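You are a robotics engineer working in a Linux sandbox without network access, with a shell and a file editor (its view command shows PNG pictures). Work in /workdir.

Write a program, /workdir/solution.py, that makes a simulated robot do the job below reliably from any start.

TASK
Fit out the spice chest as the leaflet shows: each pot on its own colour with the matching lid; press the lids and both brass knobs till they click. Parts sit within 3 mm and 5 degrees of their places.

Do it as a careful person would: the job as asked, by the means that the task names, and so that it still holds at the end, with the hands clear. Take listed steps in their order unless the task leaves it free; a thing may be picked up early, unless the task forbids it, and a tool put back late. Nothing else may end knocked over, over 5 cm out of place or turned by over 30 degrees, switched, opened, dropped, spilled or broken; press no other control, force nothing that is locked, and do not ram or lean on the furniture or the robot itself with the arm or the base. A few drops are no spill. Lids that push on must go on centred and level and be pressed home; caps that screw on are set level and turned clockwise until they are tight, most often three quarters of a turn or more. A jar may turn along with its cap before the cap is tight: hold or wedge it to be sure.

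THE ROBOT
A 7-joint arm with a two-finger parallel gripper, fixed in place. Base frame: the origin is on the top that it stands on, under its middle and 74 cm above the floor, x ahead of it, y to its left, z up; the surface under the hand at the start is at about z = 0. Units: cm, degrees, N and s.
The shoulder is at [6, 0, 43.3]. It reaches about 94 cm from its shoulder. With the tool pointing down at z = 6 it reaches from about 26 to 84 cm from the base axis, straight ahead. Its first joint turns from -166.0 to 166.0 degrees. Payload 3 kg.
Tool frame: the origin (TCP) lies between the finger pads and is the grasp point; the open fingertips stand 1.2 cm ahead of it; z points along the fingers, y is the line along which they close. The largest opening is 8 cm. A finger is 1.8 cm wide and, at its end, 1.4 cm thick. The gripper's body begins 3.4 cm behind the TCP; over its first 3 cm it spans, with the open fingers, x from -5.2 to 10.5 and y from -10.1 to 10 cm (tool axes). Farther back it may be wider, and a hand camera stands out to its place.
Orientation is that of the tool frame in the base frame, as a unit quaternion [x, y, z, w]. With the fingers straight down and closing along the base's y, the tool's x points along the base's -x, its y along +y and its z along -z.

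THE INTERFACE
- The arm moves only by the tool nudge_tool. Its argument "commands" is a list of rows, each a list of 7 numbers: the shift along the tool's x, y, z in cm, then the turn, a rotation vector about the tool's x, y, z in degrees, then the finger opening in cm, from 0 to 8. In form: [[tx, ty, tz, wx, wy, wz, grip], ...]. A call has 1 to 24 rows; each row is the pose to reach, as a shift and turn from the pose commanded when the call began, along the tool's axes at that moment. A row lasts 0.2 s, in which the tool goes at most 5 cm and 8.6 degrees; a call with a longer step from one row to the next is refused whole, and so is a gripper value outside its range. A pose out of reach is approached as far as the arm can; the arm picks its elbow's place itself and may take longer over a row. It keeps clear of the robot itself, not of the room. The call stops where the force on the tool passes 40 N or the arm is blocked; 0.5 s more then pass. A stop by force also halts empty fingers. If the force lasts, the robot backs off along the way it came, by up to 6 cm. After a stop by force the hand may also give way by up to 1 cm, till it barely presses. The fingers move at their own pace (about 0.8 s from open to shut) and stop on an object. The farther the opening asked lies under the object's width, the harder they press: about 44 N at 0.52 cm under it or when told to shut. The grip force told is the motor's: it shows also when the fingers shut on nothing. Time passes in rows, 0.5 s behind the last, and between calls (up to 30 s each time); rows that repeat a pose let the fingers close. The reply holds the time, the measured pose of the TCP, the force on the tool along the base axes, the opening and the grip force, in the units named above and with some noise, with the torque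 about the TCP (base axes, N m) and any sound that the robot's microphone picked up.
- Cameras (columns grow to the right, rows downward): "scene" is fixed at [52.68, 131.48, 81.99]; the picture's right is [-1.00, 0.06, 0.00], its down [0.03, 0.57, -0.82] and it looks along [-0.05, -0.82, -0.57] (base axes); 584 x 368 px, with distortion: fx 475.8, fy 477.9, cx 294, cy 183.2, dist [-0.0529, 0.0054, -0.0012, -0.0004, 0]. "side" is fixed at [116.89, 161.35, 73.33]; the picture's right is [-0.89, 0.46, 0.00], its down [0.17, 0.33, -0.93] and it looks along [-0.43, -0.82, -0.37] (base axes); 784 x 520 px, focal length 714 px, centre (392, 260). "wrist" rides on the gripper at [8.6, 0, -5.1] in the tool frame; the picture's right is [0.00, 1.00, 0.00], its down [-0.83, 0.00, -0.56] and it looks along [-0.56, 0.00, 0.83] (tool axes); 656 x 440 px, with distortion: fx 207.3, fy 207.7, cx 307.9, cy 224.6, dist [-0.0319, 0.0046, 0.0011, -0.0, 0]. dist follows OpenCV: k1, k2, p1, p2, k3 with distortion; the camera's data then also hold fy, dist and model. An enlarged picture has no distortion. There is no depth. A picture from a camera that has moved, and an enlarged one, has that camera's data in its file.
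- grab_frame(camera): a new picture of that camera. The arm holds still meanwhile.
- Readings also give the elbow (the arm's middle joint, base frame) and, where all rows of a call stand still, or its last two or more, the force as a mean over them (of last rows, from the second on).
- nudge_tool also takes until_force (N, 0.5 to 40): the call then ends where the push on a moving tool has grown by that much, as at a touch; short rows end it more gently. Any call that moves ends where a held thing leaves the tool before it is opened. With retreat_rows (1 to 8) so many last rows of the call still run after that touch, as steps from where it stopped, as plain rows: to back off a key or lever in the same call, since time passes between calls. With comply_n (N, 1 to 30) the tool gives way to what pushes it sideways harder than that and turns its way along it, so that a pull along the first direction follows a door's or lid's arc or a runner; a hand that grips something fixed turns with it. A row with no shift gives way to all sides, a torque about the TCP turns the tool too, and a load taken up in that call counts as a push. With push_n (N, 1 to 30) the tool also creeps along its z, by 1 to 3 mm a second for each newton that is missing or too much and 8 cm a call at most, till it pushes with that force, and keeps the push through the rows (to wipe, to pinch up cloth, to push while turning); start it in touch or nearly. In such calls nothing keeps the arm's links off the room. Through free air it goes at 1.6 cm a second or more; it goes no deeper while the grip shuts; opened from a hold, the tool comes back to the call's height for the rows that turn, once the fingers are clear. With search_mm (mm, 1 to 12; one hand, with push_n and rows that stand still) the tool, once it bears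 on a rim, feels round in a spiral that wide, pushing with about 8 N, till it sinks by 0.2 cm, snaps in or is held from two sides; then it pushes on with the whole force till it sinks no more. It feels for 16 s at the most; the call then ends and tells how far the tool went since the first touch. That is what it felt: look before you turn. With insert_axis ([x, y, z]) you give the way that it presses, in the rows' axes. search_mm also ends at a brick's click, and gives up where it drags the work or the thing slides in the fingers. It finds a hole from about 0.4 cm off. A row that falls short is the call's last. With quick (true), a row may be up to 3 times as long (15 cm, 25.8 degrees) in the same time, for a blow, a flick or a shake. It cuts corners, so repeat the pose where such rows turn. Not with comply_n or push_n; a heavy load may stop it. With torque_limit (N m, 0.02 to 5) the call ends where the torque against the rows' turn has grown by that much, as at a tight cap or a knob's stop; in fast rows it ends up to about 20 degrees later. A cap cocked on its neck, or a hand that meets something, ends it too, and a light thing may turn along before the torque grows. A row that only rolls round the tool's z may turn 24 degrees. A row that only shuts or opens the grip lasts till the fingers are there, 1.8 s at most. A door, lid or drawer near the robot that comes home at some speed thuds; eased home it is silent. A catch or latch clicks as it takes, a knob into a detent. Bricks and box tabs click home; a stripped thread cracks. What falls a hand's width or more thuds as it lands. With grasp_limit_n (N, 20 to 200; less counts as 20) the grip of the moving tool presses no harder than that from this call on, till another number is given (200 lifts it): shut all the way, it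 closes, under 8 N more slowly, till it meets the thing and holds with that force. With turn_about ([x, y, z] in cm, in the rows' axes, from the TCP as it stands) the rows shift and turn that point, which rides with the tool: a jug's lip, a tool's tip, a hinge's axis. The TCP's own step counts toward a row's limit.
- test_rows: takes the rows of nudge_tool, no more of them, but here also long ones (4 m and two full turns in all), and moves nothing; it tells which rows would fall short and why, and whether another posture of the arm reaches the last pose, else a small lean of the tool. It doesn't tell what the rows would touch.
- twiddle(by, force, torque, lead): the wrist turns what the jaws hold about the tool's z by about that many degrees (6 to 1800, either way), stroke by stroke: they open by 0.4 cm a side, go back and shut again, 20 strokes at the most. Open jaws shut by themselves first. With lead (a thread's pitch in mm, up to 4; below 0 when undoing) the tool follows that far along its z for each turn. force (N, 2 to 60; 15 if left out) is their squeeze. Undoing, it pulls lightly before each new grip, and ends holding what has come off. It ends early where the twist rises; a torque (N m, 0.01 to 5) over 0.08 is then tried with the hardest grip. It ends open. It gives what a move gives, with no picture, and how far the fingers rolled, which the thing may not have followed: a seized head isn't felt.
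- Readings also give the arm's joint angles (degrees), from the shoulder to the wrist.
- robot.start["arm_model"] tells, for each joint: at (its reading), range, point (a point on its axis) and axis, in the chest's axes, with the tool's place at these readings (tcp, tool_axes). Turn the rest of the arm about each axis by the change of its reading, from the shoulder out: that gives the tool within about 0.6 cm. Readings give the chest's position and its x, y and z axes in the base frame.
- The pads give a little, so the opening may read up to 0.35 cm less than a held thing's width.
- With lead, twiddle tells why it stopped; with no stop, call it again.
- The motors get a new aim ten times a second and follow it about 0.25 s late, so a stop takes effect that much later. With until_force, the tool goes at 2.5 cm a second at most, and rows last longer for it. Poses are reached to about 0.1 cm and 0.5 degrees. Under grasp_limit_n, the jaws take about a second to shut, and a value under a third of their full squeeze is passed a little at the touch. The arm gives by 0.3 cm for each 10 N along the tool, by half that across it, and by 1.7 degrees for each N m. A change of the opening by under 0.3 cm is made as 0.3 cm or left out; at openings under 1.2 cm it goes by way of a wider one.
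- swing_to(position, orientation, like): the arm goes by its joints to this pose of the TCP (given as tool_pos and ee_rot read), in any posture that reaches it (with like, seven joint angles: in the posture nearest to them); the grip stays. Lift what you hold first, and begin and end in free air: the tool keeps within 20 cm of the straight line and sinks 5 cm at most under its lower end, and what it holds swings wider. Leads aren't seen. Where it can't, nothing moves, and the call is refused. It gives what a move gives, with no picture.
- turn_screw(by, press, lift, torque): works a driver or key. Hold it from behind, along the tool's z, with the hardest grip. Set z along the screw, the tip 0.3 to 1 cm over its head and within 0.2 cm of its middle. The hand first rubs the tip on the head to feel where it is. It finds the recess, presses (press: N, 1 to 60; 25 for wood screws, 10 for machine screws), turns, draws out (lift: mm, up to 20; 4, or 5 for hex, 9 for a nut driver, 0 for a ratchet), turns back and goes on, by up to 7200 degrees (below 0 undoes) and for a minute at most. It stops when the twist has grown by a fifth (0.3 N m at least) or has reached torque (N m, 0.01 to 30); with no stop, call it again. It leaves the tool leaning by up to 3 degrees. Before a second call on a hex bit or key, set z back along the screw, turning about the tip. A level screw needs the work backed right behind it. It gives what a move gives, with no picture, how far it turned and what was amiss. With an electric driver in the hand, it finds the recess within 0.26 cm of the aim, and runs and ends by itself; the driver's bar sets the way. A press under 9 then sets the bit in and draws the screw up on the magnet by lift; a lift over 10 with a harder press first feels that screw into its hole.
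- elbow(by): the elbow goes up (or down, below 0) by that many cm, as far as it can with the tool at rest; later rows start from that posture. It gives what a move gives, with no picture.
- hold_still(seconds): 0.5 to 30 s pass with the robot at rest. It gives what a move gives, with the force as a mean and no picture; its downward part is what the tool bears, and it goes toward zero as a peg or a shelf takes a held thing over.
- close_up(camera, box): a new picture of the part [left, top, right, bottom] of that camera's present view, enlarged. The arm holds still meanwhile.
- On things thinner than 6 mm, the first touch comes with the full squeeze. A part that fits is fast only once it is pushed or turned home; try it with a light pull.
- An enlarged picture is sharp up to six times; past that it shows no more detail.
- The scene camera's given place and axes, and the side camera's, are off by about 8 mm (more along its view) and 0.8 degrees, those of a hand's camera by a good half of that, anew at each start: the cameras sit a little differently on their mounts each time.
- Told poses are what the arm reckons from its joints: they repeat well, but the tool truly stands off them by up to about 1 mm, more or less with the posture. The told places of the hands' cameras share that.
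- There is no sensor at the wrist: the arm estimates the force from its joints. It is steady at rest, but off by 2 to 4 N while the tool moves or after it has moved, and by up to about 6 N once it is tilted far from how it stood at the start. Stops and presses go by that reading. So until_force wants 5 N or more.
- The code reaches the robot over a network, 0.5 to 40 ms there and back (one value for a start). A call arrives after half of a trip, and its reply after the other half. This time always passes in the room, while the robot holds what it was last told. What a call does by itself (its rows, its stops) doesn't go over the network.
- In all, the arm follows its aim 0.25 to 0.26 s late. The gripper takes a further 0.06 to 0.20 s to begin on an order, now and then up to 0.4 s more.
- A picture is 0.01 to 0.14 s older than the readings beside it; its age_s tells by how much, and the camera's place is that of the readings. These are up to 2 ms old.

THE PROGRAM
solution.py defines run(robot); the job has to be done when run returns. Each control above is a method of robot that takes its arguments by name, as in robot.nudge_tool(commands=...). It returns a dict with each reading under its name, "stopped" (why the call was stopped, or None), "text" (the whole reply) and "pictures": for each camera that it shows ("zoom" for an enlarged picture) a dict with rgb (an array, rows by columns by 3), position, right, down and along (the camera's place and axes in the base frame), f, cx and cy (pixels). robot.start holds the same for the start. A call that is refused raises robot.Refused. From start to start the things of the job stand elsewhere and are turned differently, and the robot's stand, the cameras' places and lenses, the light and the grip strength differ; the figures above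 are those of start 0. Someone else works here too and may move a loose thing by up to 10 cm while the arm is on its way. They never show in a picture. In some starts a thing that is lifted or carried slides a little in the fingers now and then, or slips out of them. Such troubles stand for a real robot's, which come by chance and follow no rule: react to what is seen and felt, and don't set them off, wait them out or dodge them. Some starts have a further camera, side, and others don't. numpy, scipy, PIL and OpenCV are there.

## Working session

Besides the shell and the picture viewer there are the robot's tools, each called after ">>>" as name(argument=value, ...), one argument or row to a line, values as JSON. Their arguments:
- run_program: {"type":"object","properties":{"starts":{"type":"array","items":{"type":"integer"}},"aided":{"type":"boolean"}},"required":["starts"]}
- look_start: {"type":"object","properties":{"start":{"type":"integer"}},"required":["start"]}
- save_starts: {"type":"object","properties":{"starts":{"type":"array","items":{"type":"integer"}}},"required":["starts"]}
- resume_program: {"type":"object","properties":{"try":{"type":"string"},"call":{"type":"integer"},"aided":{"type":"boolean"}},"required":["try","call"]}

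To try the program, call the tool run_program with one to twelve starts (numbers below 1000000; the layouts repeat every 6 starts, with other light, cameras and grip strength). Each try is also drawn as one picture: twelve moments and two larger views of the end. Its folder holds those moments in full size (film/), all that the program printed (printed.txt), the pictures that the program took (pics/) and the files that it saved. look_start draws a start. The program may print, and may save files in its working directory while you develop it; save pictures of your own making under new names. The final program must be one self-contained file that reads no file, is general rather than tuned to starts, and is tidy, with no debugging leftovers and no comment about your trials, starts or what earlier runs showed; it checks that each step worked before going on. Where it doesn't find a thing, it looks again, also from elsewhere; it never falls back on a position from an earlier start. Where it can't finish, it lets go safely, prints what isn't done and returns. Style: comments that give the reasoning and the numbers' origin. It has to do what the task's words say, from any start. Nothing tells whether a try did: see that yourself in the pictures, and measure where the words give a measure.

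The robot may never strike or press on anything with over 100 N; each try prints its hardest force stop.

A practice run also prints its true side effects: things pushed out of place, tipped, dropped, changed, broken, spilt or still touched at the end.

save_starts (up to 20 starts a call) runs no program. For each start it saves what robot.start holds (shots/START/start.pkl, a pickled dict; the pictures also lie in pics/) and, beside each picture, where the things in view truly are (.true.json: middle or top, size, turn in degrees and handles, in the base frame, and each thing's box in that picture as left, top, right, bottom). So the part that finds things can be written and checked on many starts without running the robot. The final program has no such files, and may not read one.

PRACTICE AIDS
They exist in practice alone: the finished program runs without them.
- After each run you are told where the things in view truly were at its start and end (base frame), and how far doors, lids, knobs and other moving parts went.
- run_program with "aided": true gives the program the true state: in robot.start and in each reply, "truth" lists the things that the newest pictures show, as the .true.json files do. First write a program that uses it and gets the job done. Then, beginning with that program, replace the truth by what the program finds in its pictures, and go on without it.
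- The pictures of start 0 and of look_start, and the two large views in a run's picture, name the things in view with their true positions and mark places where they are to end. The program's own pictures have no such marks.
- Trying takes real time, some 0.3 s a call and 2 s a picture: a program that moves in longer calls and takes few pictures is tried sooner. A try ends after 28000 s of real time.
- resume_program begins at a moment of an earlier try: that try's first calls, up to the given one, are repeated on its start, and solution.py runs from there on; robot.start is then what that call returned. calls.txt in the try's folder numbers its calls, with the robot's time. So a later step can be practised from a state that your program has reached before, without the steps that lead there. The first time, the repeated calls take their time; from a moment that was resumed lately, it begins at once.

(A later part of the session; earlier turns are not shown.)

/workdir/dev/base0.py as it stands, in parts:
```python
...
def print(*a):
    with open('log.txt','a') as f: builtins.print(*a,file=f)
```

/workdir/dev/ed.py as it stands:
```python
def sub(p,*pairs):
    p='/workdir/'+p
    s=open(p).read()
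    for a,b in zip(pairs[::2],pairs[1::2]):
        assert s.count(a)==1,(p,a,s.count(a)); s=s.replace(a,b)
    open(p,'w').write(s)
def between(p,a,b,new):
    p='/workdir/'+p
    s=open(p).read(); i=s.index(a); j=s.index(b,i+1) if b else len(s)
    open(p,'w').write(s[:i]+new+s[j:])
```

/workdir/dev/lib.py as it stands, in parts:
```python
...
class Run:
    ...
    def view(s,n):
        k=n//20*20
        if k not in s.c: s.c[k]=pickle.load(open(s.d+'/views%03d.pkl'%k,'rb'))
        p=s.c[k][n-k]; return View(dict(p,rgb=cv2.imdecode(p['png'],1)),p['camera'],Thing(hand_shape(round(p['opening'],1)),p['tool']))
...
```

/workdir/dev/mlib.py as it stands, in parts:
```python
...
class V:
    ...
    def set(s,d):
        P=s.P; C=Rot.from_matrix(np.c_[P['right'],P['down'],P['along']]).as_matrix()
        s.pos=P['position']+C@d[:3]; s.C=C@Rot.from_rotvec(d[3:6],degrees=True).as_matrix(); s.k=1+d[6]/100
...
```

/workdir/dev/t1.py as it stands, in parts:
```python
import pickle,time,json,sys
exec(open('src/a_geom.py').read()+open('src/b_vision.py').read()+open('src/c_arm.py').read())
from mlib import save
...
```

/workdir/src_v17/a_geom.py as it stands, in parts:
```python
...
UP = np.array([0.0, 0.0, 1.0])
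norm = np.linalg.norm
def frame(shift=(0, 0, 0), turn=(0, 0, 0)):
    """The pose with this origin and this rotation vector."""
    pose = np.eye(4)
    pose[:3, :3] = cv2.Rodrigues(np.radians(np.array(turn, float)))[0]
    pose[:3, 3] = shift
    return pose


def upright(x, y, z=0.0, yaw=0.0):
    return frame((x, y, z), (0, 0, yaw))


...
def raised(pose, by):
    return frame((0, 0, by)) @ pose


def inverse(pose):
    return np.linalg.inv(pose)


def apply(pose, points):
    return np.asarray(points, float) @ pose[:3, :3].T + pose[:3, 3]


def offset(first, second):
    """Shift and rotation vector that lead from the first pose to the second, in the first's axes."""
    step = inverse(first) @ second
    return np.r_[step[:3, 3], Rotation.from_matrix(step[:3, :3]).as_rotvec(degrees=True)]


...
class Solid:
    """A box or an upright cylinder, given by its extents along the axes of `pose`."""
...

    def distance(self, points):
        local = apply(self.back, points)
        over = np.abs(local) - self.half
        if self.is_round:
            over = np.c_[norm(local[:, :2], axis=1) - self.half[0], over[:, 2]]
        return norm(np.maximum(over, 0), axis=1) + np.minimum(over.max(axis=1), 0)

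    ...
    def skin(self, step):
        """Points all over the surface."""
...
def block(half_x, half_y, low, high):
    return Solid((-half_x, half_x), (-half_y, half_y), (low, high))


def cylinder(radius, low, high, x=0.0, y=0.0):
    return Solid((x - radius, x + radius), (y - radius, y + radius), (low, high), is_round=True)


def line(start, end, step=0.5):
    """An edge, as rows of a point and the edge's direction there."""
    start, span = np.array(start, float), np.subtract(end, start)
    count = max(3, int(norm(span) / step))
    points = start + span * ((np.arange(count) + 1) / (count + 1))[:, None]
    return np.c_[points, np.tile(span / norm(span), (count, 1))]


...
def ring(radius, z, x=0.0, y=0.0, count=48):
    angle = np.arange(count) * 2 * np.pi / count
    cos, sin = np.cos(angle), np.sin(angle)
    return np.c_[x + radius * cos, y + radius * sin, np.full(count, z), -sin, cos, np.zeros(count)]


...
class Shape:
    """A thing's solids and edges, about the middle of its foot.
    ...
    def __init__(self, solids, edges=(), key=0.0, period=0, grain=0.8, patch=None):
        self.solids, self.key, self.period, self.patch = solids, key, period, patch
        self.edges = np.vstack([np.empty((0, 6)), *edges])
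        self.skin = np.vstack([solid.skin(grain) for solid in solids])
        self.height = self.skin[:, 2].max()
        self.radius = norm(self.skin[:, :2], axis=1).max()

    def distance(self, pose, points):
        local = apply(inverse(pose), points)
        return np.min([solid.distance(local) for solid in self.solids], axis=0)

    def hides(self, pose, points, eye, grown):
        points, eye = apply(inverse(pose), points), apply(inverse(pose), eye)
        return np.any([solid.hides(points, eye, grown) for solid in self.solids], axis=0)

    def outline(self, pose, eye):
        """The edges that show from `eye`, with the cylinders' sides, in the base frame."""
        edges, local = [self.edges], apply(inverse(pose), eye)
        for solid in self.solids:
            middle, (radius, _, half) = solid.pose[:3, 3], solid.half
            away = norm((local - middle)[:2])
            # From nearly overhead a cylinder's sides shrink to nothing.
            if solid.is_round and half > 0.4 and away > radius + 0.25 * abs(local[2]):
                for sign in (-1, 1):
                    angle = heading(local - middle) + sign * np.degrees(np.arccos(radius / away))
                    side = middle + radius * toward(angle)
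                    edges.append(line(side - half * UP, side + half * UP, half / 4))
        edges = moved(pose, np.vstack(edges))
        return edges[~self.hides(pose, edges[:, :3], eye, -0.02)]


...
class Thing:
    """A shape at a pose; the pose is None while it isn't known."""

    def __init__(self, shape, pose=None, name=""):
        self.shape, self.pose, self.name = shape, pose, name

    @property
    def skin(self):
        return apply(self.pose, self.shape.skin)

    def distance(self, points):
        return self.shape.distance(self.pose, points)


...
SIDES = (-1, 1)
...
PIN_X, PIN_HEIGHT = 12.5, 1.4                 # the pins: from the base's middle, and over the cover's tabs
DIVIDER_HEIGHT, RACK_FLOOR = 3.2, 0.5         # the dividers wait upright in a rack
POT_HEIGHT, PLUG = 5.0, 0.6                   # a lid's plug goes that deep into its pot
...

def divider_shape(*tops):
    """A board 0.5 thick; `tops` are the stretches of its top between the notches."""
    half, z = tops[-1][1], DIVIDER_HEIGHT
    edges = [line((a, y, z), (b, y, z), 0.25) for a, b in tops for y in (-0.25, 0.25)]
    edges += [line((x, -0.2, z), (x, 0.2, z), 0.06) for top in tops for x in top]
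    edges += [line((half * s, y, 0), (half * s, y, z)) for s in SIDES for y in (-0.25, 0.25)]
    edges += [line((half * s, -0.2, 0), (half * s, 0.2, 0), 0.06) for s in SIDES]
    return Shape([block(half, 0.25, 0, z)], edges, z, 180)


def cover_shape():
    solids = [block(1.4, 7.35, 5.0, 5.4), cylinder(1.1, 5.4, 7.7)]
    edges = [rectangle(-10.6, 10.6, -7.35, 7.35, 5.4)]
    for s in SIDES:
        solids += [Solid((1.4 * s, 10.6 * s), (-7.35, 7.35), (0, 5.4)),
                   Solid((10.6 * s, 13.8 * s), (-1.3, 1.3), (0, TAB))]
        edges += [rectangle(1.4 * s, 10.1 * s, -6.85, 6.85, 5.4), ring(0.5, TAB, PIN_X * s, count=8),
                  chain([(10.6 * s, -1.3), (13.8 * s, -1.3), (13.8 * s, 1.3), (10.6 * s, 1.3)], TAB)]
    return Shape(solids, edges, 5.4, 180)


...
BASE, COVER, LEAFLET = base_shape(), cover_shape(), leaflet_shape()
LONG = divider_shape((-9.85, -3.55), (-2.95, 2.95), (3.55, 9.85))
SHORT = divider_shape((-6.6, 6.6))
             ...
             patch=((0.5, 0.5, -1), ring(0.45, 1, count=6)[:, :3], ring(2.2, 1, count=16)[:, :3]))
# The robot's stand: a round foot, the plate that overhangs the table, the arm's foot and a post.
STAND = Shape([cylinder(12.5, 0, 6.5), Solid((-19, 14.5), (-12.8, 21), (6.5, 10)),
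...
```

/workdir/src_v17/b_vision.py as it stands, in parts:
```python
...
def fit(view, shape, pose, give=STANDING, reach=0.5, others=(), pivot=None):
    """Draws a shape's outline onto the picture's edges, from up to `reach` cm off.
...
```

View /workdir/pics/a.png

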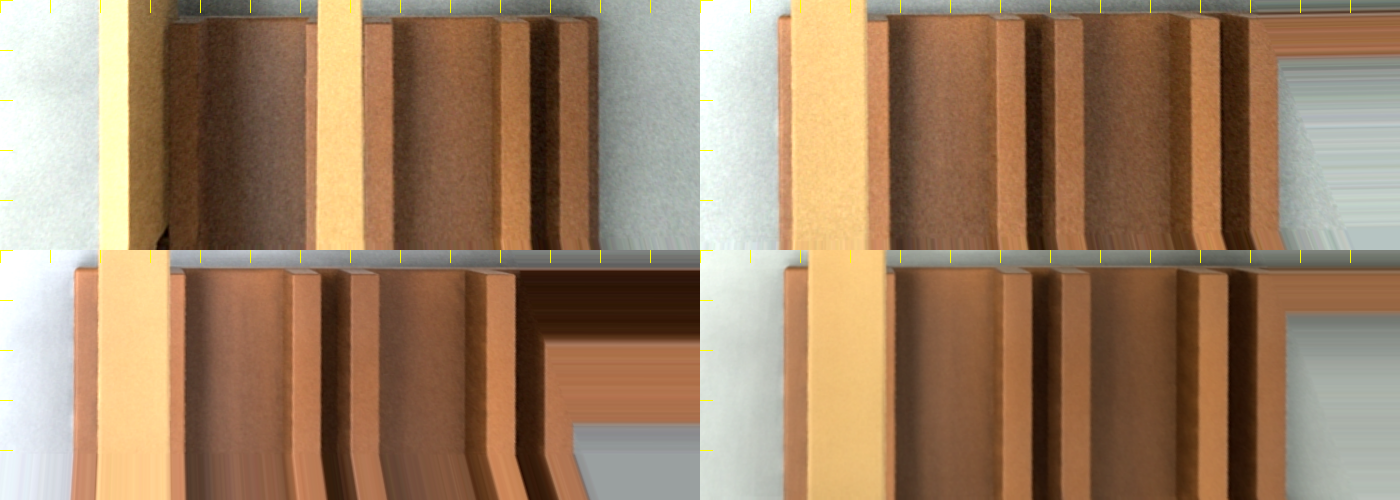

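```bash
cd /workdir/dev; python3 - <<'E'
from ed import *
sub('src/a_geom.py',
"""        self.radius = norm(self.skin[:, :2], axis=1).max()
""","""        self.radius = norm(self.skin[:, :2], axis=1).max()

    def middle(self, pose):
        return apply(pose, self.height / 2 * UP)

    def lowest(self, pose):
        return apply(pose, self.skin)[:, 2].min()

    def lying(self, pitch=0.0, roll=0.0):
        \"\"\"Its pose on the table, with its middle over the origin, when it is tipped by these angles.\"\"\"
        pose = frame(turn=(0, pitch, 0)) @ frame(turn=(roll, 0, 0)) @ frame(-self.height / 2 * UP)
        return raised(pose, -self.lowest(pose))
""",
"half > 0.4 and away > radius + 0.25 * abs(local[2])","half > 0.4 and away > radius + 0.25 * abs(local[2])",
"""    def distance(self, points):
        return self.shape.distance(self.pose, points)
""","""    @property
    def middle(self):
        return self.shape.middle(self.pose)

    def distance(self, points):
        return self.shape.distance(self.pose, points)
""")
between('src/a_geom.py',"def divider_shape","def cover_shape",'''def divider_shape(half, notches, notch_heights):
    """A board 0.5 thick, with notches 0.6 wide that go half way through its height."""
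    z = DIVIDER_HEIGHT
    cuts = [x + 0.3 * s for x in notches for s in SIDES]
    ends = [-half, *(cuts if z in notch_heights else ()), half]            # of the top's stretches
    edges = [line((x, -0.2, z), (x, 0.2, z), 0.06) for x in ends]
    edges += [line((half * s, -0.2, 0), (half * s, 0.2, 0), 0.06) for s in SIDES]
    for y in (-0.25, 0.25):
        edges += [line((a, y, z), (b, y, z), 0.25) for a, b in zip(ends[::2], ends[1::2])]
        edges += [line((-half, y, 0), (half, y, 0), 0.6)] + [line((half * s, y, 0), (half * s, y, z), 0.3) for s in SIDES]
        edges += [line(*((x, y, height) for height in notch_heights), 0.2) for x in cuts]
    return Shape([block(half, 0.25, 0, z)], edges, z, 180)


''')
between('src/a_geom.py',"LONG = divider","# The robot's stand",'''LONG, SHORT = DIVIDERS = divider_shape(9.85, (-3.25, 3.25), (1.6, 3.2)), divider_shape(6.6, (0,), (0, 1.6))
STRETCH = Shape([block(1, 0.25, 0, DIVIDER_HEIGHT)],                        # 2 cm of a divider's length
                [line((-1, y, z), (1, y, z), 0.06) for y in (-0.25, 0.25) for z in (0, DIVIDER_HEIGHT)], DIVIDER_HEIGHT)
RACK = Shape([block(4.5, 2.0, 0, RACK_FLOOR)]                               # the part that holds one divider
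             + [Solid((-4.5, 4.5), (0.32 * s, 0.92 * s), (0, 1.5)) for s in SIDES])
POT = Shape([cylinder(2.2, 0, 0.25), cylinder(2.4, 0.25, POT_HEIGHT)],
            [ring(2.2, 0), ring(2.29, POT_HEIGHT)] + [ring(2.4, z) for z in (0.25, 1.2, 4.0, POT_HEIGHT)], POT_HEIGHT)
LID = Shape([cylinder(2.2, 0, PLUG), cylinder(2.45, PLUG, 0.9), cylinder(0.8, 0.9, 2.1)],
            [ring(2.2, 0), ring(2.45, PLUG), ring(2.45, 0.9, count=72), ring(0.8, 0.9, count=20), ring(0.7, 2.1, count=28)], 0.9)
PIN = Shape([cylinder(0.35, 0, PIN_HEIGHT)], [ring(0.35, PIN_HEIGHT, count=32)], PIN_HEIGHT)
KNOB = Shape([cylinder(0.9, 0, 1.55), cylinder(0.7, 1.55, 1.75)],
             [ring(0.4, 0, count=16), ring(0.9, 0, count=32), ring(0.9, 1.55, count=32), ring(0.7, 1.75, count=32)], 1.55,
             patch=((0.5, 0.5, -1), ring(0.45, 1, count=6)[:, :3], ring(2.2, 1, count=16)[:, :3]))
''')
E
cat > d1.py <<'E'
from lib import *
import lib
OLD=Shape([block(1, 0.25, 3.1,3.2)],[line((-1, y, 3.2), (1, y, 3.2), 0.06) for y in (-0.25, 0.25)], 3.2)
for s in '0 2 5 7 10 11 12 13 15 16 17'.split():
    R=Run(s); seen=set(); a=[];b=[];sc=[]
    for f in R.F:
        if f[5]=='errors' and f[0] not in seen and len(seen)<(14 if s not in('15','12') else 5):
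            seen.add(f[0]); v=R.view(f[0]); p=f[2]; e=apply(inverse(p),v.eye)[1]
            for sh,o in((OLD,a),(STRETCH,b)):
                r=max((fit(v,sh,p@upright(0,y),(0.001,0.2,1,.001,.001,.001),.15) for y in(0,-.15,.15,-.3,.3)),key=lambda r:r[1]); o.append(offset(p,r[0])[2]); 
            sc.append(r[1]); e=apply(inverse(r[0]),v.eye)[1]
    print(s,'eye %.2f old %.2f..%.2f  new %.2f..%.2f  score %.2f'%(abs(e),min(a),max(a),min(b),max(b),min(sc)))
E
python3 d1.py
```

```text
0 eye 0.12 old -0.23..0.07  new -0.23..0.07  score 0.86
2 eye 0.06 old -0.09..0.14  new -0.09..0.14  score 0.89
5 eye 0.20 old -0.14..0.10  new -0.08..0.17  score 0.84
7 eye 0.12 old -0.40..0.12  new -0.40..0.12  score 0.88
10 eye 0.35 old -0.11..0.23  new -0.16..0.10  score 0.87
11 eye 0.35 old -0.09..0.34  new -0.21..0.27  score 0.79
12 eye 0.17 old -0.12..0.02  new -0.12..0.02  score 0.85
13 eye 0.35 old -0.15..0.38  new -0.42..0.03  score 0.80
15 eye 0.26 old -0.23..0.55  new -0.19..1.40  score 0.60
16 eye 0.06 old -0.17..0.11  new -0.17..0.11  score 0.87
17 eye 0.44 old -0.32..0.43  new -0.44..-0.07  score 0.86
```

```bash
cd /workdir && ls && wc -l src/*.py && cat build.sh && cat src/a_geom.py
```

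```text
__pycache__
build.sh
dev
lg
mont.py
pics
runs
sh
shots
sm
solution.py
src
src_v17
start0
tr.py
  324 src/a_geom.py
  284 src/b_vision.py
  177 src/c_arm.py
  189 src/d_scene.py
  343 src/e_job.py
 1317 total
#!/bin/bash
# build.sh [final]
cd /workdir; cat src/*.py > solution.py; [ "$1" = final ] || cat dev/wrap.py $1 >> solution.py; python3 -m py_compile solution.py && wc -l solution.py
"""Fits out the spice chest in the leaflet's order: dividers, pots, lids, cover, brass knobs.

Each thing is known by its shape. The same shape is matched to the edges in the hand camera's
pictures (on the table, in the fingers and in the chest) and keeps the hand clear of it.
Units are cm, degrees and N. A pose is a 4 x 4 matrix in the base frame.
"""
from functools import lru_cache
from typing import NamedTuple

import cv2
import numpy as np
from scipy.optimize import least_squares, linear_sum_assignment
from scipy.spatial.transform import Rotation

# ---------------------------------------------------------------------------------- geometry

UP = np.array([0.0, 0.0, 1.0])
norm = np.linalg.norm


def frame(shift=(0, 0, 0), turn=(0, 0, 0)):
    """The pose with this origin and this rotation vector."""
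    pose = np.eye(4)
    pose[:3, :3] = cv2.Rodrigues(np.radians(np.array(turn, float)))[0]
    pose[:3, 3] = shift
    return pose


def upright(x, y, z=0.0, yaw=0.0):
    return frame((x, y, z), (0, 0, yaw))


def hand_pose(point, yaw, lean=0.0):
    """The tool pointing down, its camera looking towards `yaw`; a lean lifts the camera's side."""
    return frame(point, (0, 0, yaw)) @ frame(turn=(0, 180 + lean, 0))


def raised(pose, by):
    return frame((0, 0, by)) @ pose


def inverse(pose):
    return np.linalg.inv(pose)


def apply(pose, points):
    return np.asarray(points, float) @ pose[:3, :3].T + pose[:3, 3]


def offset(first, second):
    """Shift and rotation vector that lead from the first pose to the second, in the first's axes."""
    step = inverse(first) @ second
    return np.r_[step[:3, 3], Rotation.from_matrix(step[:3, :3]).as_rotvec(degrees=True)]


def wrap(angle, period=360.0):
    return (angle + period / 2) % period - period / 2


def heading(vector):
    return np.degrees(np.arctan2(vector[1], vector[0]))


def toward(angle):
    return np.array([np.cos(np.radians(angle)), np.sin(np.radians(angle)), 0.0])


def yaw_of(pose):
    """Heading of a pose, taken from its y axis, which stays level when the hand leans."""
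    return heading(pose[:3, 1]) - 90


def tilt_of(pose):
    return np.degrees(np.arccos(np.clip(pose[2, 2], -1, 1)))


def apart(first, second):
    """Level distance between two poses."""
    return norm(first[:2, 3] - second[:2, 3])


def spaced(low, high, step):
    return np.linspace(low, high, int(np.ceil((high - low) / step)) + 1)


# ------------------------------------------------------------------------------------ shapes

class Solid:
    """A box or an upright cylinder, given by its extents along the axes of `pose`."""

    def __init__(self, x, y, z, is_round=False, pose=np.eye(4)):
        low, high = np.sort([x, y, z], axis=1).T
        self.half = (high - low) / 2
        self.pose = pose @ frame((low + high) / 2)
        self.back = inverse(self.pose)
        self.is_round = is_round

    def distance(self, points):
        local = apply(self.back, points)
        over = np.abs(local) - self.half
        if self.is_round:
            over = np.c_[norm(local[:, :2], axis=1) - self.half[0], over[:, 2]]
        return norm(np.maximum(over, 0), axis=1) + np.minimum(over.max(axis=1), 0)

    def hides(self, points, eye, grown):
        """Which sight lines pass through the solid, grown by that much on all sides."""
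        start, half = apply(self.back, eye), self.half + grown
        ray = apply(self.back, points) - start + 1e-9
        ends = np.stack([(-half - start) / ray, (half - start) / ray])
        enter, leave = ends.min(axis=0).max(axis=1), ends.max(axis=0).min(axis=1)
        if self.is_round:
            square, along = (ray[:, :2] ** 2).sum(axis=1), ray[:, :2] @ start[:2]
            root = np.sqrt(np.maximum(along ** 2 - square * (start[:2] @ start[:2] - half[0] ** 2), 0))
            enter = np.maximum(enter, (-along - root) / square)
            leave = np.minimum(leave, (-along + root) / square)
        return (enter > 0) & (enter < np.minimum(leave, 1))

    def skin(self, step):
        """Points all over the surface."""
        grid = np.stack(np.meshgrid(*[spaced(-h, h, step) for h in self.half]), -1).reshape(-1, 3)
        grid = grid[np.isclose(np.abs(grid), self.half).any(axis=1)]
        if self.is_round:
            grid[:, :2] /= np.maximum(norm(grid[:, :2], axis=1) / self.half[0], 1)[:, None]
        return apply(self.pose, grid)


def block(half_x, half_y, low, high):
    return Solid((-half_x, half_x), (-half_y, half_y), (low, high))


def cylinder(radius, low, high, x=0.0, y=0.0):
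    return Solid((x - radius, x + radius), (y - radius, y + radius), (low, high), is_round=True)


def line(start, end, step=0.5):
    """An edge, as rows of a point and the edge's direction there."""
    start, span = np.array(start, float), np.subtract(end, start)
    count = max(3, int(norm(span) / step))
    points = start + span * ((np.arange(count) + 1) / (count + 1))[:, None]
    return np.c_[points, np.tile(span / norm(span), (count, 1))]


def chain(corners, z, step=0.5):
    return np.vstack([line((*a, z), (*b, z), step) for a, b in zip(corners, corners[1:])])


def rectangle(left, right, near, far, z, step=0.5):
    return chain([(left, near), (right, near), (right, far), (left, far), (left, near)], z, step)


def ring(radius, z, x=0.0, y=0.0, count=48):
    angle = np.arange(count) * 2 * np.pi / count
    cos, sin = np.cos(angle), np.sin(angle)
    return np.c_[x + radius * cos, y + radius * sin, np.full(count, z), -sin, cos, np.zeros(count)]


def moved(pose, edges):
    return np.c_[apply(pose, edges[:, :3]), edges[:, 3:] @ pose[:3, :3].T]


class Shape:
    """A thing's solids and edges, about the middle of its foot.

    The edges at height `key` are its plainest outline from above. It looks the same after a
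    turn by `period`; 0 stands for a round thing. Where the outline tells little from afar, `patch`
    gives a mix of red, green and blue, points where that is strong and points where it is weak.
    """

    def __init__(self, solids, edges=(), key=0.0, period=0, grain=0.8, patch=None):
        self.solids, self.key, self.period, self.patch = solids, key, period, patch
        self.edges = np.vstack([np.empty((0, 6)), *edges])
        self.skin = np.vstack([solid.skin(grain) for solid in solids])
        self.height = self.skin[:, 2].max()
        self.radius = norm(self.skin[:, :2], axis=1).max()

    def middle(self, pose):
        return apply(pose, self.height / 2 * UP)

    def lowest(self, pose):
        return apply(pose, self.skin)[:, 2].min()

    def lying(self, pitch=0.0, roll=0.0):
        """Its pose on the table, with its middle over the origin, when it is tipped by these angles."""
        pose = frame(turn=(0, pitch, 0)) @ frame(turn=(roll, 0, 0)) @ frame(-self.height / 2 * UP)
        return raised(pose, -self.lowest(pose))

    def distance(self, pose, points):
        local = apply(inverse(pose), points)
        return np.min([solid.distance(local) for solid in self.solids], axis=0)

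    def hides(self, pose, points, eye, grown):
        points, eye = apply(inverse(pose), points), apply(inverse(pose), eye)
        return np.any([solid.hides(points, eye, grown) for solid in self.solids], axis=0)

    def outline(self, pose, eye):
        """The edges that show from `eye`, with the cylinders' sides, in the base frame."""
        edges, local = [self.edges], apply(inverse(pose), eye)
        for solid in self.solids:
            middle, (radius, _, half) = solid.pose[:3, 3], solid.half
            away = norm((local - middle)[:2])
            # From nearly overhead a cylinder's sides shrink to nothing.
            if solid.is_round and half > 0.4 and away > radius + 0.25 * abs(local[2]):
                for sign in (-1, 1):
                    angle = heading(local - middle) + sign * np.degrees(np.arccos(radius / away))
                    side = middle + radius * toward(angle)
                    edges.append(line(side - half * UP, side + half * UP, half / 4))
        edges = moved(pose, np.vstack(edges))
        return edges[~self.hides(pose, edges[:, :3], eye, -0.02)]


def nearest(shape, pose, other):
    """Of the poses in which the shape looks the same, the one that is turned most like the other."""
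    turn = yaw_of(other) - yaw_of(pose)
    return pose @ upright(0, 0, 0, turn - wrap(turn, shape.period) if shape.period else turn)


class Thing:
    """A shape at a pose; the pose is None while it isn't known."""

    def __init__(self, shape, pose=None, name=""):
        self.shape, self.pose, self.name = shape, pose, name

    @property
    def skin(self):
        return apply(self.pose, self.shape.skin)

    @property
    def middle(self):
        return self.shape.middle(self.pose)

    def distance(self, points):
        return self.shape.distance(self.pose, points)


# The kit's sizes were measured in enlarged pictures that were rectified to the parts' faces.
SIDES = (-1, 1)
PITCH = 6.5                                   # from one compartment to the next
SPOTS = [(x * PITCH, y * PITCH / 2) for x in (-1, 0, 1) for y in SIDES]
FLOOR, WALL_TOP = 2.0, 4.2                    # heights in the base
PIN_X, PIN_HEIGHT = 12.5, 1.4                 # the pins: from the base's middle, and over the cover's tabs
DIVIDER_HEIGHT, RACK_FLOOR = 3.2, 0.5         # the dividers wait upright in a rack
POT_HEIGHT, PLUG = 5.0, 0.6                   # a lid's plug goes that deep into its pot
TAB = 0.4                                     # thickness of the cover's tabs, on which the knobs sit


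def base_shape():
    solids = [block(13.8, 7.35, 0, FLOOR)]
    edges = [rectangle(-10.6, 10.6, -7.35, 7.35, WALL_TOP), rectangle(-9.5, 9.5, -6.25, 6.25, WALL_TOP)]
    edges += [ring(radius, FLOOR + 0.02, x, y, 32) for x, y in SPOTS for radius in (2.0, 2.6)]
    for s in SIDES:
        solids += [Solid((9.5 * s, 10.6 * s), (-7.35, 7.35), (0, WALL_TOP)),
                   Solid((-10.6, 10.6), (6.25 * s, 7.35 * s), (0, WALL_TOP)),
                   Solid((10.0 * s, 13.8 * s), (-1.3, 1.3), (0, WALL_TOP))]
        edges += [chain([(10.6 * s, -w), (13.8 * s, -w), (13.8 * s, w), (10.6 * s, w)], z, step)
                  for w, z, step in ((1.3, WALL_TOP, 0.25), (7.35, FLOOR, 0.5))]
    return Shape(solids, edges, WALL_TOP, 180)


def divider_shape(half, notches, notch_heights):
    """A board 0.5 thick, with notches 0.6 wide that go half way through its height."""
    z = DIVIDER_HEIGHT
    cuts = [x + 0.3 * s for x in notches for s in SIDES]
    ends = [-half, *(cuts if z in notch_heights else ()), half]            # of the top's stretches
    edges = [line((x, -0.2, z), (x, 0.2, z), 0.06) for x in ends]
    edges += [line((half * s, -0.2, 0), (half * s, 0.2, 0), 0.06) for s in SIDES]
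    for y in (-0.25, 0.25):
        edges += [line((a, y, z), (b, y, z), 0.25) for a, b in zip(ends[::2], ends[1::2])]
        edges += [line((-half, y, 0), (half, y, 0), 0.6)] + [line((half * s, y, 0), (half * s, y, z), 0.3) for s in SIDES]
        edges += [line(*((x, y, height) for height in notch_heights), 0.2) for x in cuts]
    return Shape([block(half, 0.25, 0, z)], edges, z, 180)


def cover_shape():
    solids = [block(1.4, 7.35, 5.0, 5.4), cylinder(1.1, 5.4, 7.7)]
    edges = [rectangle(-10.6, 10.6, -7.35, 7.35, 5.4)]
    for s in SIDES:
        solids += [Solid((1.4 * s, 10.6 * s), (-7.35, 7.35), (0, 5.4)),
                   Solid((10.6 * s, 13.8 * s), (-1.3, 1.3), (0, TAB))]
        edges += [rectangle(1.4 * s, 10.1 * s, -6.85, 6.85, 5.4), ring(0.5, TAB, PIN_X * s, count=8),
                  chain([(10.6 * s, -1.3), (13.8 * s, -1.3), (13.8 * s, 1.3), (10.6 * s, 1.3)], TAB)]
    return Shape(solids, edges, 5.4, 180)


def leaflet_shape():
    """A sheet of 42 x 31 that leans back by 30 degrees, with its dark "from above" panel."""
    sheet = frame(turn=(60, 0, 0))
    edges = [rectangle(-21, 21, 0, 30.9, 0, 0.7), rectangle(6.3, 19.1, 1.45, 8.5, 0, 0.4)]
    solids = [Solid((-21, 21), (0, 30.9), (-0.5, 0), pose=sheet), Solid((-21, 21), (4, 18), (0, 5))]
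    panel, paper = (moved(sheet, rectangle(6.3 - d, 19.1 + d, 1.45 - d, 8.5 + d, 0, 2.5))[:, :3] for d in (-0.8, 0.6))
    return Shape(solids, [moved(sheet, edge) for edge in edges], 0.0, 360, 3, ((0, -0.5, -0.5), panel, paper))


@lru_cache(maxsize=None)
def hand_shape(opening):
    """The hand in the tool frame: body, wrist, the box on its back, the camera, the fingers."""
    solids = [block(2.0, 10.1, -6, -3.4), block(2.4, 10.3, -11.5, -6), cylinder(4.6, -24, -11),
              block(2.6, 9.2, -14.5, -11.5), Solid((-5.25, -2.4), (-1.7, 1.7), (-8.3, -4.4)),
              Solid((-1.3, 1.3), (-1.3, 1.3), (-1.3, 1.3), pose=frame((9.2, 0, -6.7), (0, -34, 0))),
              Solid((-3, 3), (-0.6, 0.6), (-0.5, 0.5), pose=frame((5.6, 0, -8.4), (0, -21, 0)))]
    for s in SIDES:
        pad = s * opening / 2
        solids += [Solid((-0.9, 0.9), (pad, pad + 1.4 * s), (-0.6, 1.2)),
                   Solid((-1.0, 1.0), (pad + 0.8 * s, pad + 2.0 * s), (-1.5, -0.6)),
                   Solid((-1.1, 1.1), (pad + 1.2 * s, pad + 2.6 * s), (-3.4, -1.5))]
    return Shape(solids)


BASE, COVER, LEAFLET = base_shape(), cover_shape(), leaflet_shape()
LONG, SHORT = DIVIDERS = divider_shape(9.85, (-3.25, 3.25), (1.6, 3.2)), divider_shape(6.6, (0,), (0, 1.6))
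STRETCH = Shape([block(1, 0.25, 0, DIVIDER_HEIGHT)],                        # 2 cm of a divider's length
                [line((-1, y, z), (1, y, z), 0.06) for y in (-0.25, 0.25) for z in (0, DIVIDER_HEIGHT)], DIVIDER_HEIGHT)
RACK = Shape([block(4.5, 2.0, 0, RACK_FLOOR)]                               # the part that holds one divider
             + [Solid((-4.5, 4.5), (0.32 * s, 0.92 * s), (0, 1.5)) for s in SIDES])
POT = Shape([cylinder(2.2, 0, 0.25), cylinder(2.4, 0.25, POT_HEIGHT)],
            [ring(2.2, 0), ring(2.29, POT_HEIGHT)] + [ring(2.4, z) for z in (0.25, 1.2, 4.0, POT_HEIGHT)], POT_HEIGHT)
LID = Shape([cylinder(2.2, 0, PLUG), cylinder(2.45, PLUG, 0.9), cylinder(0.8, 0.9, 2.1)],
            [ring(2.2, 0), ring(2.45, PLUG), ring(2.45, 0.9, count=72), ring(0.8, 0.9, count=20), ring(0.7, 2.1, count=28)], 0.9)
PIN = Shape([cylinder(0.35, 0, PIN_HEIGHT)], [ring(0.35, PIN_HEIGHT, count=32)], PIN_HEIGHT)
KNOB = Shape([cylinder(0.9, 0, 1.55), cylinder(0.7, 1.55, 1.75)],
             [ring(0.4, 0, count=16), ring(0.9, 0, count=32), ring(0.9, 1.55, count=32), ring(0.7, 1.75, count=32)], 1.55,
             patch=((0.5, 0.5, -1), ring(0.45, 1, count=6)[:, :3], ring(2.2, 1, count=16)[:, :3]))
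# The robot's stand: a round foot, the plate that overhangs the table, the arm's foot and a post.
STAND = Shape([cylinder(12.5, 0, 6.5), Solid((-19, 14.5), (-12.8, 21), (6.5, 10)),
               cylinder(8.8, 10, 43, 6), cylinder(3, 10, 120, -13, 17)], grain=10)
```

```bash
cd /workdir && cat src/b_vision.py
```

```text
# ------------------------------------------------------------------------------------ vision

class Lens:
    """The projection of a picture, with the camera's pose (axes: right, down, along)."""

    def __init__(self, picture, camera):
        self.camera = camera
        self.size = np.array(picture["rgb"].shape[1::-1])
        self.focal = np.array([picture["f"], picture.get("fy", picture["f"])])
        self.centre = np.array([picture["cx"], picture["cy"]]) - 0.5
        self.dist = np.array(picture.get("dist", np.zeros(5)), float)

    @property
    def eye(self):
        return self.camera[:3, 3]

    def project(self, points):
        local = apply(inverse(self.camera), points)
        depth = np.maximum(local[..., 2], 0.4 * norm(local[..., :2], axis=-1) + 1e-6)
        x, y = local[..., 0] / depth, local[..., 1] / depth
        k1, k2, p1, p2, k3 = self.dist
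        r = x * x + y * y
        gain = 1 + r * (k1 + r * (k2 + r * k3))
        bent = [x * gain + 2 * p1 * x * y + p2 * (r + 2 * x * x), y * gain + p1 * (r + 2 * y * y) + 2 * p2 * x * y]
        return np.stack(bent, -1) * self.focal + self.centre

    def frames(self, pixels):
        return ((pixels > 3) & (pixels < self.size - 4)).all(axis=-1)


class View(Lens):
    """One picture of the hand camera; `hand` is the hand as it stood in it."""

    def __init__(self, picture, camera, hand):
        super().__init__(picture, camera)
        self.picture, self.hand = picture, hand
        self.rgb = picture["rgb"].astype(np.float32)
        # Taken against the brightness round it, an edge is as strong in the shade as in the light.
        smooth = cv2.GaussianBlur(self.rgb, (0, 0), 0.7) + 25
        self.tones = np.log(smooth)
        self.slopes = [slope / cv2.GaussianBlur(smooth, (0, 0), 7) for slope in slopes(smooth)]
        # Most of a picture is plain, so its median slope is the camera's grain.
        self.grain = 0.006 + 1.5 * np.median(norm(self.slopes[0][::4, ::4], axis=2))

    def shows(self, points, others=()):
        """Which points lie in the picture, hidden neither by the hand nor by the other things."""
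        shown = self.frames(self.project(points)) & ~self.hand.shape.hides(self.hand.pose, points, self.eye, 0.05)
        for other in others:
            shown &= ~other.shape.hides(other.pose, points, self.eye, -0.02)
        return shown

    def colours(self, points):
        return sample(self.rgb, self.project(points)[None])[0]

    def normals(self, edges):
        """Where edges lie in the picture, and the unit vectors across them."""
        pixels = self.project(edges[..., :3])
        along = self.project(edges[..., :3] + 0.01 * edges[..., 3:]) - pixels
        return pixels, along[..., ::-1] * (1, -1) / (norm(along, axis=-1, keepdims=True) + 1e-12)

    def crossings(self, pixels, normals, width):
        """The picture's edges up to `width` pixels along each normal: distances and weights (0 to 1)."""
        steps = np.arange(-np.ceil(width) - 1, np.ceil(width) + 1.1, 0.5)
        places = pixels[:, None] + normals[:, None] * steps[:, None]
        sideways = (normals[:, ::-1] * (1, -1))[:, None]
        dx, dy = (sum(sample(slope, places + k * sideways, cv2.INTER_CUBIC) for k in (-1.2, 0, 1.2)) / 3
                  for slope in self.slopes)
        nx, ny = normals[:, :1, None], normals[:, 1:, None]
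        across, along = norm(dx * nx + dy * ny, axis=2), norm(dx * ny - dy * nx, axis=2)[:, 1:-1]
        before, here, after = across[:, :-2], across[:, 1:-1], across[:, 2:]
        peak = (here > before) & (here >= after)
        vertex = 0.25 * (before - after) / np.minimum(before - 2 * here + after, -1e-9)
        return steps[1:-1] + peak * vertex, peak * here ** 2 / (here ** 2 + 4 * along ** 2 + self.grain ** 2)


def slopes(image):
    return [cv2.Sobel(image, cv2.CV_32F, dx, 1 - dx) / 8 for dx in (1, 0)]


def sample(image, pixels, method=cv2.INTER_LINEAR):
    return cv2.remap(image, pixels.astype(np.float32), None, method, borderMode=cv2.BORDER_REPLICATE)


# How far a fit may shift and turn a thing about its own axes (standard deviations).
STANDING = (3, 3, 0.001, 0.001, 0.001, 10)
NEARLY_STANDING = (1, 1, 0.1, 0.3, 0.3, 3)
NEARLY_LEVEL = (1, 1, 0.03, 0.001, 0.001, 3)
FREE = (1, 1, 0.5, 5, 5, 5)


def fit(view, shape, pose, give=STANDING, reach=0.5, others=(), pivot=None):
    """Draws a shape's outline onto the picture's edges, from up to `reach` cm off.

    `give` holds for the axes of `pivot`, else for the shape's own. Returns the pose, the share
    of the outline that met an edge, and the share of the outline that was in view.
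    """
    pivot = pose @ frame((0, 0, shape.key)) if pivot is None else pivot
    local, change, stiffness = inverse(pivot) @ pose, np.zeros(6), np.diag(1 / np.square(give))
    for width in (reach, reach / 3):
        edges = shape.outline(pose, view.eye)
        shown = view.shows(edges[:, :3], others)
        if shown.sum() < 12:
            return pose, 0.0, 0.0
        edges = edges[shown]
        points = edges[:, :3]
        pixels, normals = view.normals(edges)
        rates = np.stack([((view.project(points + 0.01 * axis) - pixels) * normals).sum(axis=1) / 0.01
                          for axis in pivot[:3, :3].T], axis=1)
        scale = np.median(norm(rates, axis=1))
        rates = np.c_[rates, np.radians(np.cross(apply(inverse(pivot), points) - change[:3], rates))]
        sharp = 0.6 + 0.015 * scale                    # the blur, and 0.15 mm of error in the sizes
        wide = max(width * scale, 3 * sharp)
        distances, weights = view.crossings(pixels, normals, wide)
        step = np.zeros(6)
        # Each point is drawn to all edges near it, ever more narrowly; points with none drop out.
        for spread in np.geomspace(wide / 2, sharp, 8).tolist() + [sharp] * 3:
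            pull = weights * np.exp(-0.5 * ((distances - (rates @ step)[:, None]) / spread) ** 2)
            total = pull.sum(axis=1) + 1e-9
            weighted = rates.T * total / (total + 0.3) / (2 * spread) ** 2
            step = np.linalg.solve(weighted @ rates + stiffness,
                                   weighted @ ((pull * distances).sum(axis=1) / total) - stiffness @ change)
        change = change + step
        pose = pivot @ frame(change[:3], change[3:]) @ local
    return pose, pull.max(axis=1).mean(), shown.mean()


def best_fit(view, shape, pose, give=STANDING, reach=0.5, others=(), pivot=None):
    """The best of several fits, since a shadow or a rim's second edge can trap a single one."""
    fits = [fit(view, shape, pose, give, reach, others, pivot)]
    shift = (fits[0][0] - pose)[:3, 3] * (1, 1, 0)
    fits += [fit(view, shape, frame(shift + reach / 3 * toward(angle)) @ pose, give, reach / 3, others, pivot)
             for angle in range(0, 360, 60)]
    return max(fits, key=lambda result: result[1])


def by_edges(view, shape, middle, span, foot):
    """Rows of (match, x, y, yaw) where the picture has edges like the shape's key outline.

    The picture is laid onto the level plane of that outline, where it has its true size
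    wherever it stands. Edge directions are compared as doubled angles, so it doesn't matter
    which side is the brighter.
    """
    cell = 0.3 if shape.radius > 12 else 0.2
    rim = int(shape.radius / cell) + 2
    plane = level_grid(middle, int(span / cell) + rim, cell, foot + shape.key)
    pixels = view.project(plane)
    dx, dy = slopes(sample(view.tones, pixels))
    weight = view.frames(pixels) / ((dx * dx + dy * dy).sum(axis=2) + np.float32(2 * view.grain) ** 2)
    fields = [cv2.GaussianBlur(part.sum(axis=2) * weight, (0, 0), 0.8) for part in (dx * dx - dy * dy, 2 * dx * dy)]
    key = shape.edges[np.abs(shape.edges[:, 2] - shape.key) < 0.01]
    found = []
    for yaw in np.arange(0, shape.period or 1, 2.5):
        x, y, _, tx, ty, _ = moved(upright(0, 0, 0, yaw), key).T
        match = 0
        for field, values in zip(fields, (ty * ty - tx * tx, -2 * tx * ty)):
            kernel = np.zeros((2 * rim + 1, 2 * rim + 1), np.float32)
            np.add.at(kernel, (np.rint(y / cell).astype(int) + rim, np.rint(x / cell).astype(int) + rim), values)
            match = match + cv2.matchTemplate(field, kernel, cv2.TM_CCORR) / len(key)
        rows, columns = np.nonzero((match == cv2.dilate(match, np.ones((7, 7)))) & (match > 0.12))
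        found += [(match[r, c], *plane[r + rim, c + rim, :2], yaw) for r, c in zip(rows, columns)]
    return found


def by_patch(view, shape, middle, span, foot):
    """Rows of (contrast, x, y, yaw) where the shape's patch stands out from even surroundings."""
    mix, inside, outside = shape.patch
    tone, centre, cell = view.tones @ np.float32(mix), inside.mean(axis=0), min(0.8, shape.radius / 4)
    places = level_grid(middle, int(span / cell), cell, foot + centre[2])
    pixels = view.project(places)
    # Only places with the right tone are worth trying; OpenCV takes up to 32767 rows of them.
    places = places[view.frames(pixels) & (sample(tone, pixels) > np.quantile(tone, 0.3) + 0.15)]
    places = places[::len(places) // 32000 + 1]
    found = []
    for yaw in np.arange(0, shape.period or 1, 5) if len(places) else ():
        turn = upright(0, 0, 0, yaw)
        inner, outer = (sample(tone, view.project(places[:, None] + apply(turn, points - centre)))
                        for points in (inside, outside))
        contrast = inner.mean(axis=1) - inner.std(axis=1) - outer.mean(axis=1) - outer.std(axis=1)
        found += [(contrast[i], *(places[i] - apply(turn, centre))[:2], yaw) for i in np.flatnonzero(contrast > 0.15)]
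    return found


def level_grid(middle, count, cell, z):
    axis = np.arange(-count, count + 1) * cell
    return np.stack(np.broadcast_arrays(middle[0] + axis, middle[1] + axis[:, None], z), -1)


def guesses(view, shape, middle, span, foot, count, others=()):
    """The likeliest upright poses of a shape within `span` of `middle`."""
    found = sorted((by_patch if shape.patch else by_edges)(view, shape, middle, span, foot), reverse=True)
    if found and others and not shape.period:
        # A round outline is some known thing's if the sight line through it ends on that thing.
        sights = np.c_[np.array(found)[:, 1:3], np.full(len(found), shape.key)] - view.eye
        ends = view.eye - sights * view.eye[2] / sights[:, 2:]
        taken = np.any([other.shape.hides(other.pose, ends, view.eye, 0) for other in others], axis=0)
        found = [row for row, is_taken in zip(found, taken) if not is_taken]
    poses = [upright(x, y, foot, yaw) for _, x, y, yaw in found[:15 * count]]
    if not shape.patch:
        # The rest of the outline tells the thing from others that share some of its lines.
        poses.sort(key=lambda pose: -likeness(view, shape, pose))
    kept = []
    for pose in poses:
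        if all(apart(pose, other) > 1.2 or abs(wrap(yaw_of(pose) - yaw_of(other), shape.period or 1)) > 8
               for other in kept):
            kept.append(pose)
        if len(kept) == count:
            break
    return kept


def likeness(view, shape, pose):
    """A quick measure of how much of the outline has an edge within a few pixels."""
    pixels, normals = view.normals(shape.outline(pose, view.eye)[::3])
    inside = view.frames(pixels)
    return (view.crossings(pixels, normals, 2)[1].max(axis=1) ** 2 * inside).sum() / max(inside.sum(), 0.6 * len(inside))


def fit_held(view, shape, pose, others):
    """The pose of a part in the fingers, and whether it has slid or tipped from the given one."""
    tool = view.hand.pose
    pads = upright(*apply(tool, (0, 0, 0.5)), yaw_of(tool))
    firm = best_fit(view, shape, pose, (0.08, 0.1, 0.05, 0.3, 0.3, 1), 0.2, others, pads)
    give = (0.5, 0.2, 0.5, 2, 8, 3)
    fits = [fit(view, shape, pads @ frame((0, 0, -drop), (0, pitch, 0)) @ inverse(pads) @ pose, give, 0.3, others, pads)
            for drop in (-0.3, 0, 0.3, 0.6, 0.9) for pitch in (0, -5, 5, -11, 11, -18, 18, -26, 26)]
    fits.sort(key=lambda result: -result[1])
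    loose = max((fit(view, shape, result[0], give, 0.15, others, pads) for result in fits[:5]), key=lambda result: result[1])
    # Along the sight line a small part is seen poorly, so it has to fit clearly better to count as slid.
    slid = loose[1] > max(firm[1] + 0.08, PLAIN) and loose[2] > 0.3
    log('   firm %.2f %.2f loose %.2f %.2f' % (firm[1:] + loose[1:]), 'v%d' % view.n, 'SLID' * int(slid))
    return (loose if slid else firm)[0], slid


def wood_end(view, pose, start, due):
    """Where the plain wood of a divider's top stops: at the first sharp edge from `start` on, else at `due`."""
    xs = np.linspace(start, due + 4 * np.sign(due), 3000)
    points = apply(pose, np.outer(xs, (1, 0, 0)) + DIVIDER_HEIGHT * UP)
    way = np.cumsum(norm(np.gradient(view.project(points), axis=0), axis=1) * view.shows(points))
    picks = np.searchsorted(way, np.arange(0.5, way[-1], 0.5))         # two to a pixel
    if len(picks) < 8:
        return due
    colours = np.mean([view.colours(points[picks] + y * pose[:3, 1]) for y in np.linspace(-0.15, 0.15, 21)], axis=0)
    # Taking off the slope at a coarser scale leaves out soft shadows.
    fine, coarse = (norm(np.gradient(cv2.GaussianBlur(np.log(colours[None] + 25), (0, 0), blur)[0], axis=0), axis=1)
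                    for blur in (2, 12))
    slope = 2 * (fine - coarse)
    peaks = (slope >= np.roll(slope, 1)) & (slope > np.roll(slope, -1)) & (slope > 0.03)
    return xs[picks[peaks.argmax()]] if peaks.any() else due


def fit_held_divider(look, shape, pose, eye):
    """The pose of a divider that the camera sees from just over one end, from a picture of each end.

    The ends are too short to count in a fit, so they are sought apart. The top's width gives the
    near end's height. The sight line to the far end (or notch) is flat: if that seems farther
    off than it can be, it stands higher.
    """
    sign = np.sign(apply(inverse(pose), eye)[0])
    near, far = sign * np.array([9.85, -3.0] if shape is LONG else [6.6, -6.6])
    near_view, far_view = (look(Thing(STRETCH, pose @ upright(x, 0))) for x in (near - 0.5 * sign, far))
    end, near_part, far_part = upright(near, 0, DIVIDER_HEIGHT), upright(near - sign, 0), upright(far + sign, 0)

    def errors(pose):
        """How far the near end lies farther out, aside and higher than it would at that pose, and the far end higher."""
        seen = fit(near_view, STRETCH, pose @ near_part, (0.001, 0.2, 1, 0.001, 0.001, 0.001), 0.25)[0]
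        _, aside, higher = offset(pose @ near_part, seen)[:3]
        out = wood_end(near_view, pose @ upright(0, aside), near - 1.5 * sign, near) - near
        pose = pose @ upright(out, aside)
        (eye_x, _, eye_z), (pads_x, _, pads_z) = apply(
            inverse(pose @ upright(0, 0, DIVIDER_HEIGHT)), [eye, apply(far_view.hand.pose, (-1.5, 0, -0.2))])
        seeming = wood_end(far_view, pose, eye_x + (pads_x - eye_x) * eye_z / (eye_z - pads_z), far)
        return out, aside, higher, eye_z * (seeming - far) / (seeming - eye_x)

    out, aside, higher, rise = errors(pose)
    log('   near %.2f far %.2f' % (higher, rise))
    # Bevelled edges make the near end's height unsure by 2 mm, so small changes are passed over.
    for _ in range(3 if abs(higher) > 0.35 or abs(rise) > 0.13 else 0):
        pose = pose @ upright(out, aside, higher)
        pose = pose @ end @ frame(turn=(0, np.degrees(errors(pose)[3] / (near - far)), 0)) @ inverse(end)
        out, aside, higher, _ = errors(pose)
    pose = pose @ upright(out, aside)
    return fit(far_view, STRETCH, pose @ far_part, (0.001,) * 5 + (1,), 0.25, pivot=pose @ end)[0] @ inverse(far_part)
```

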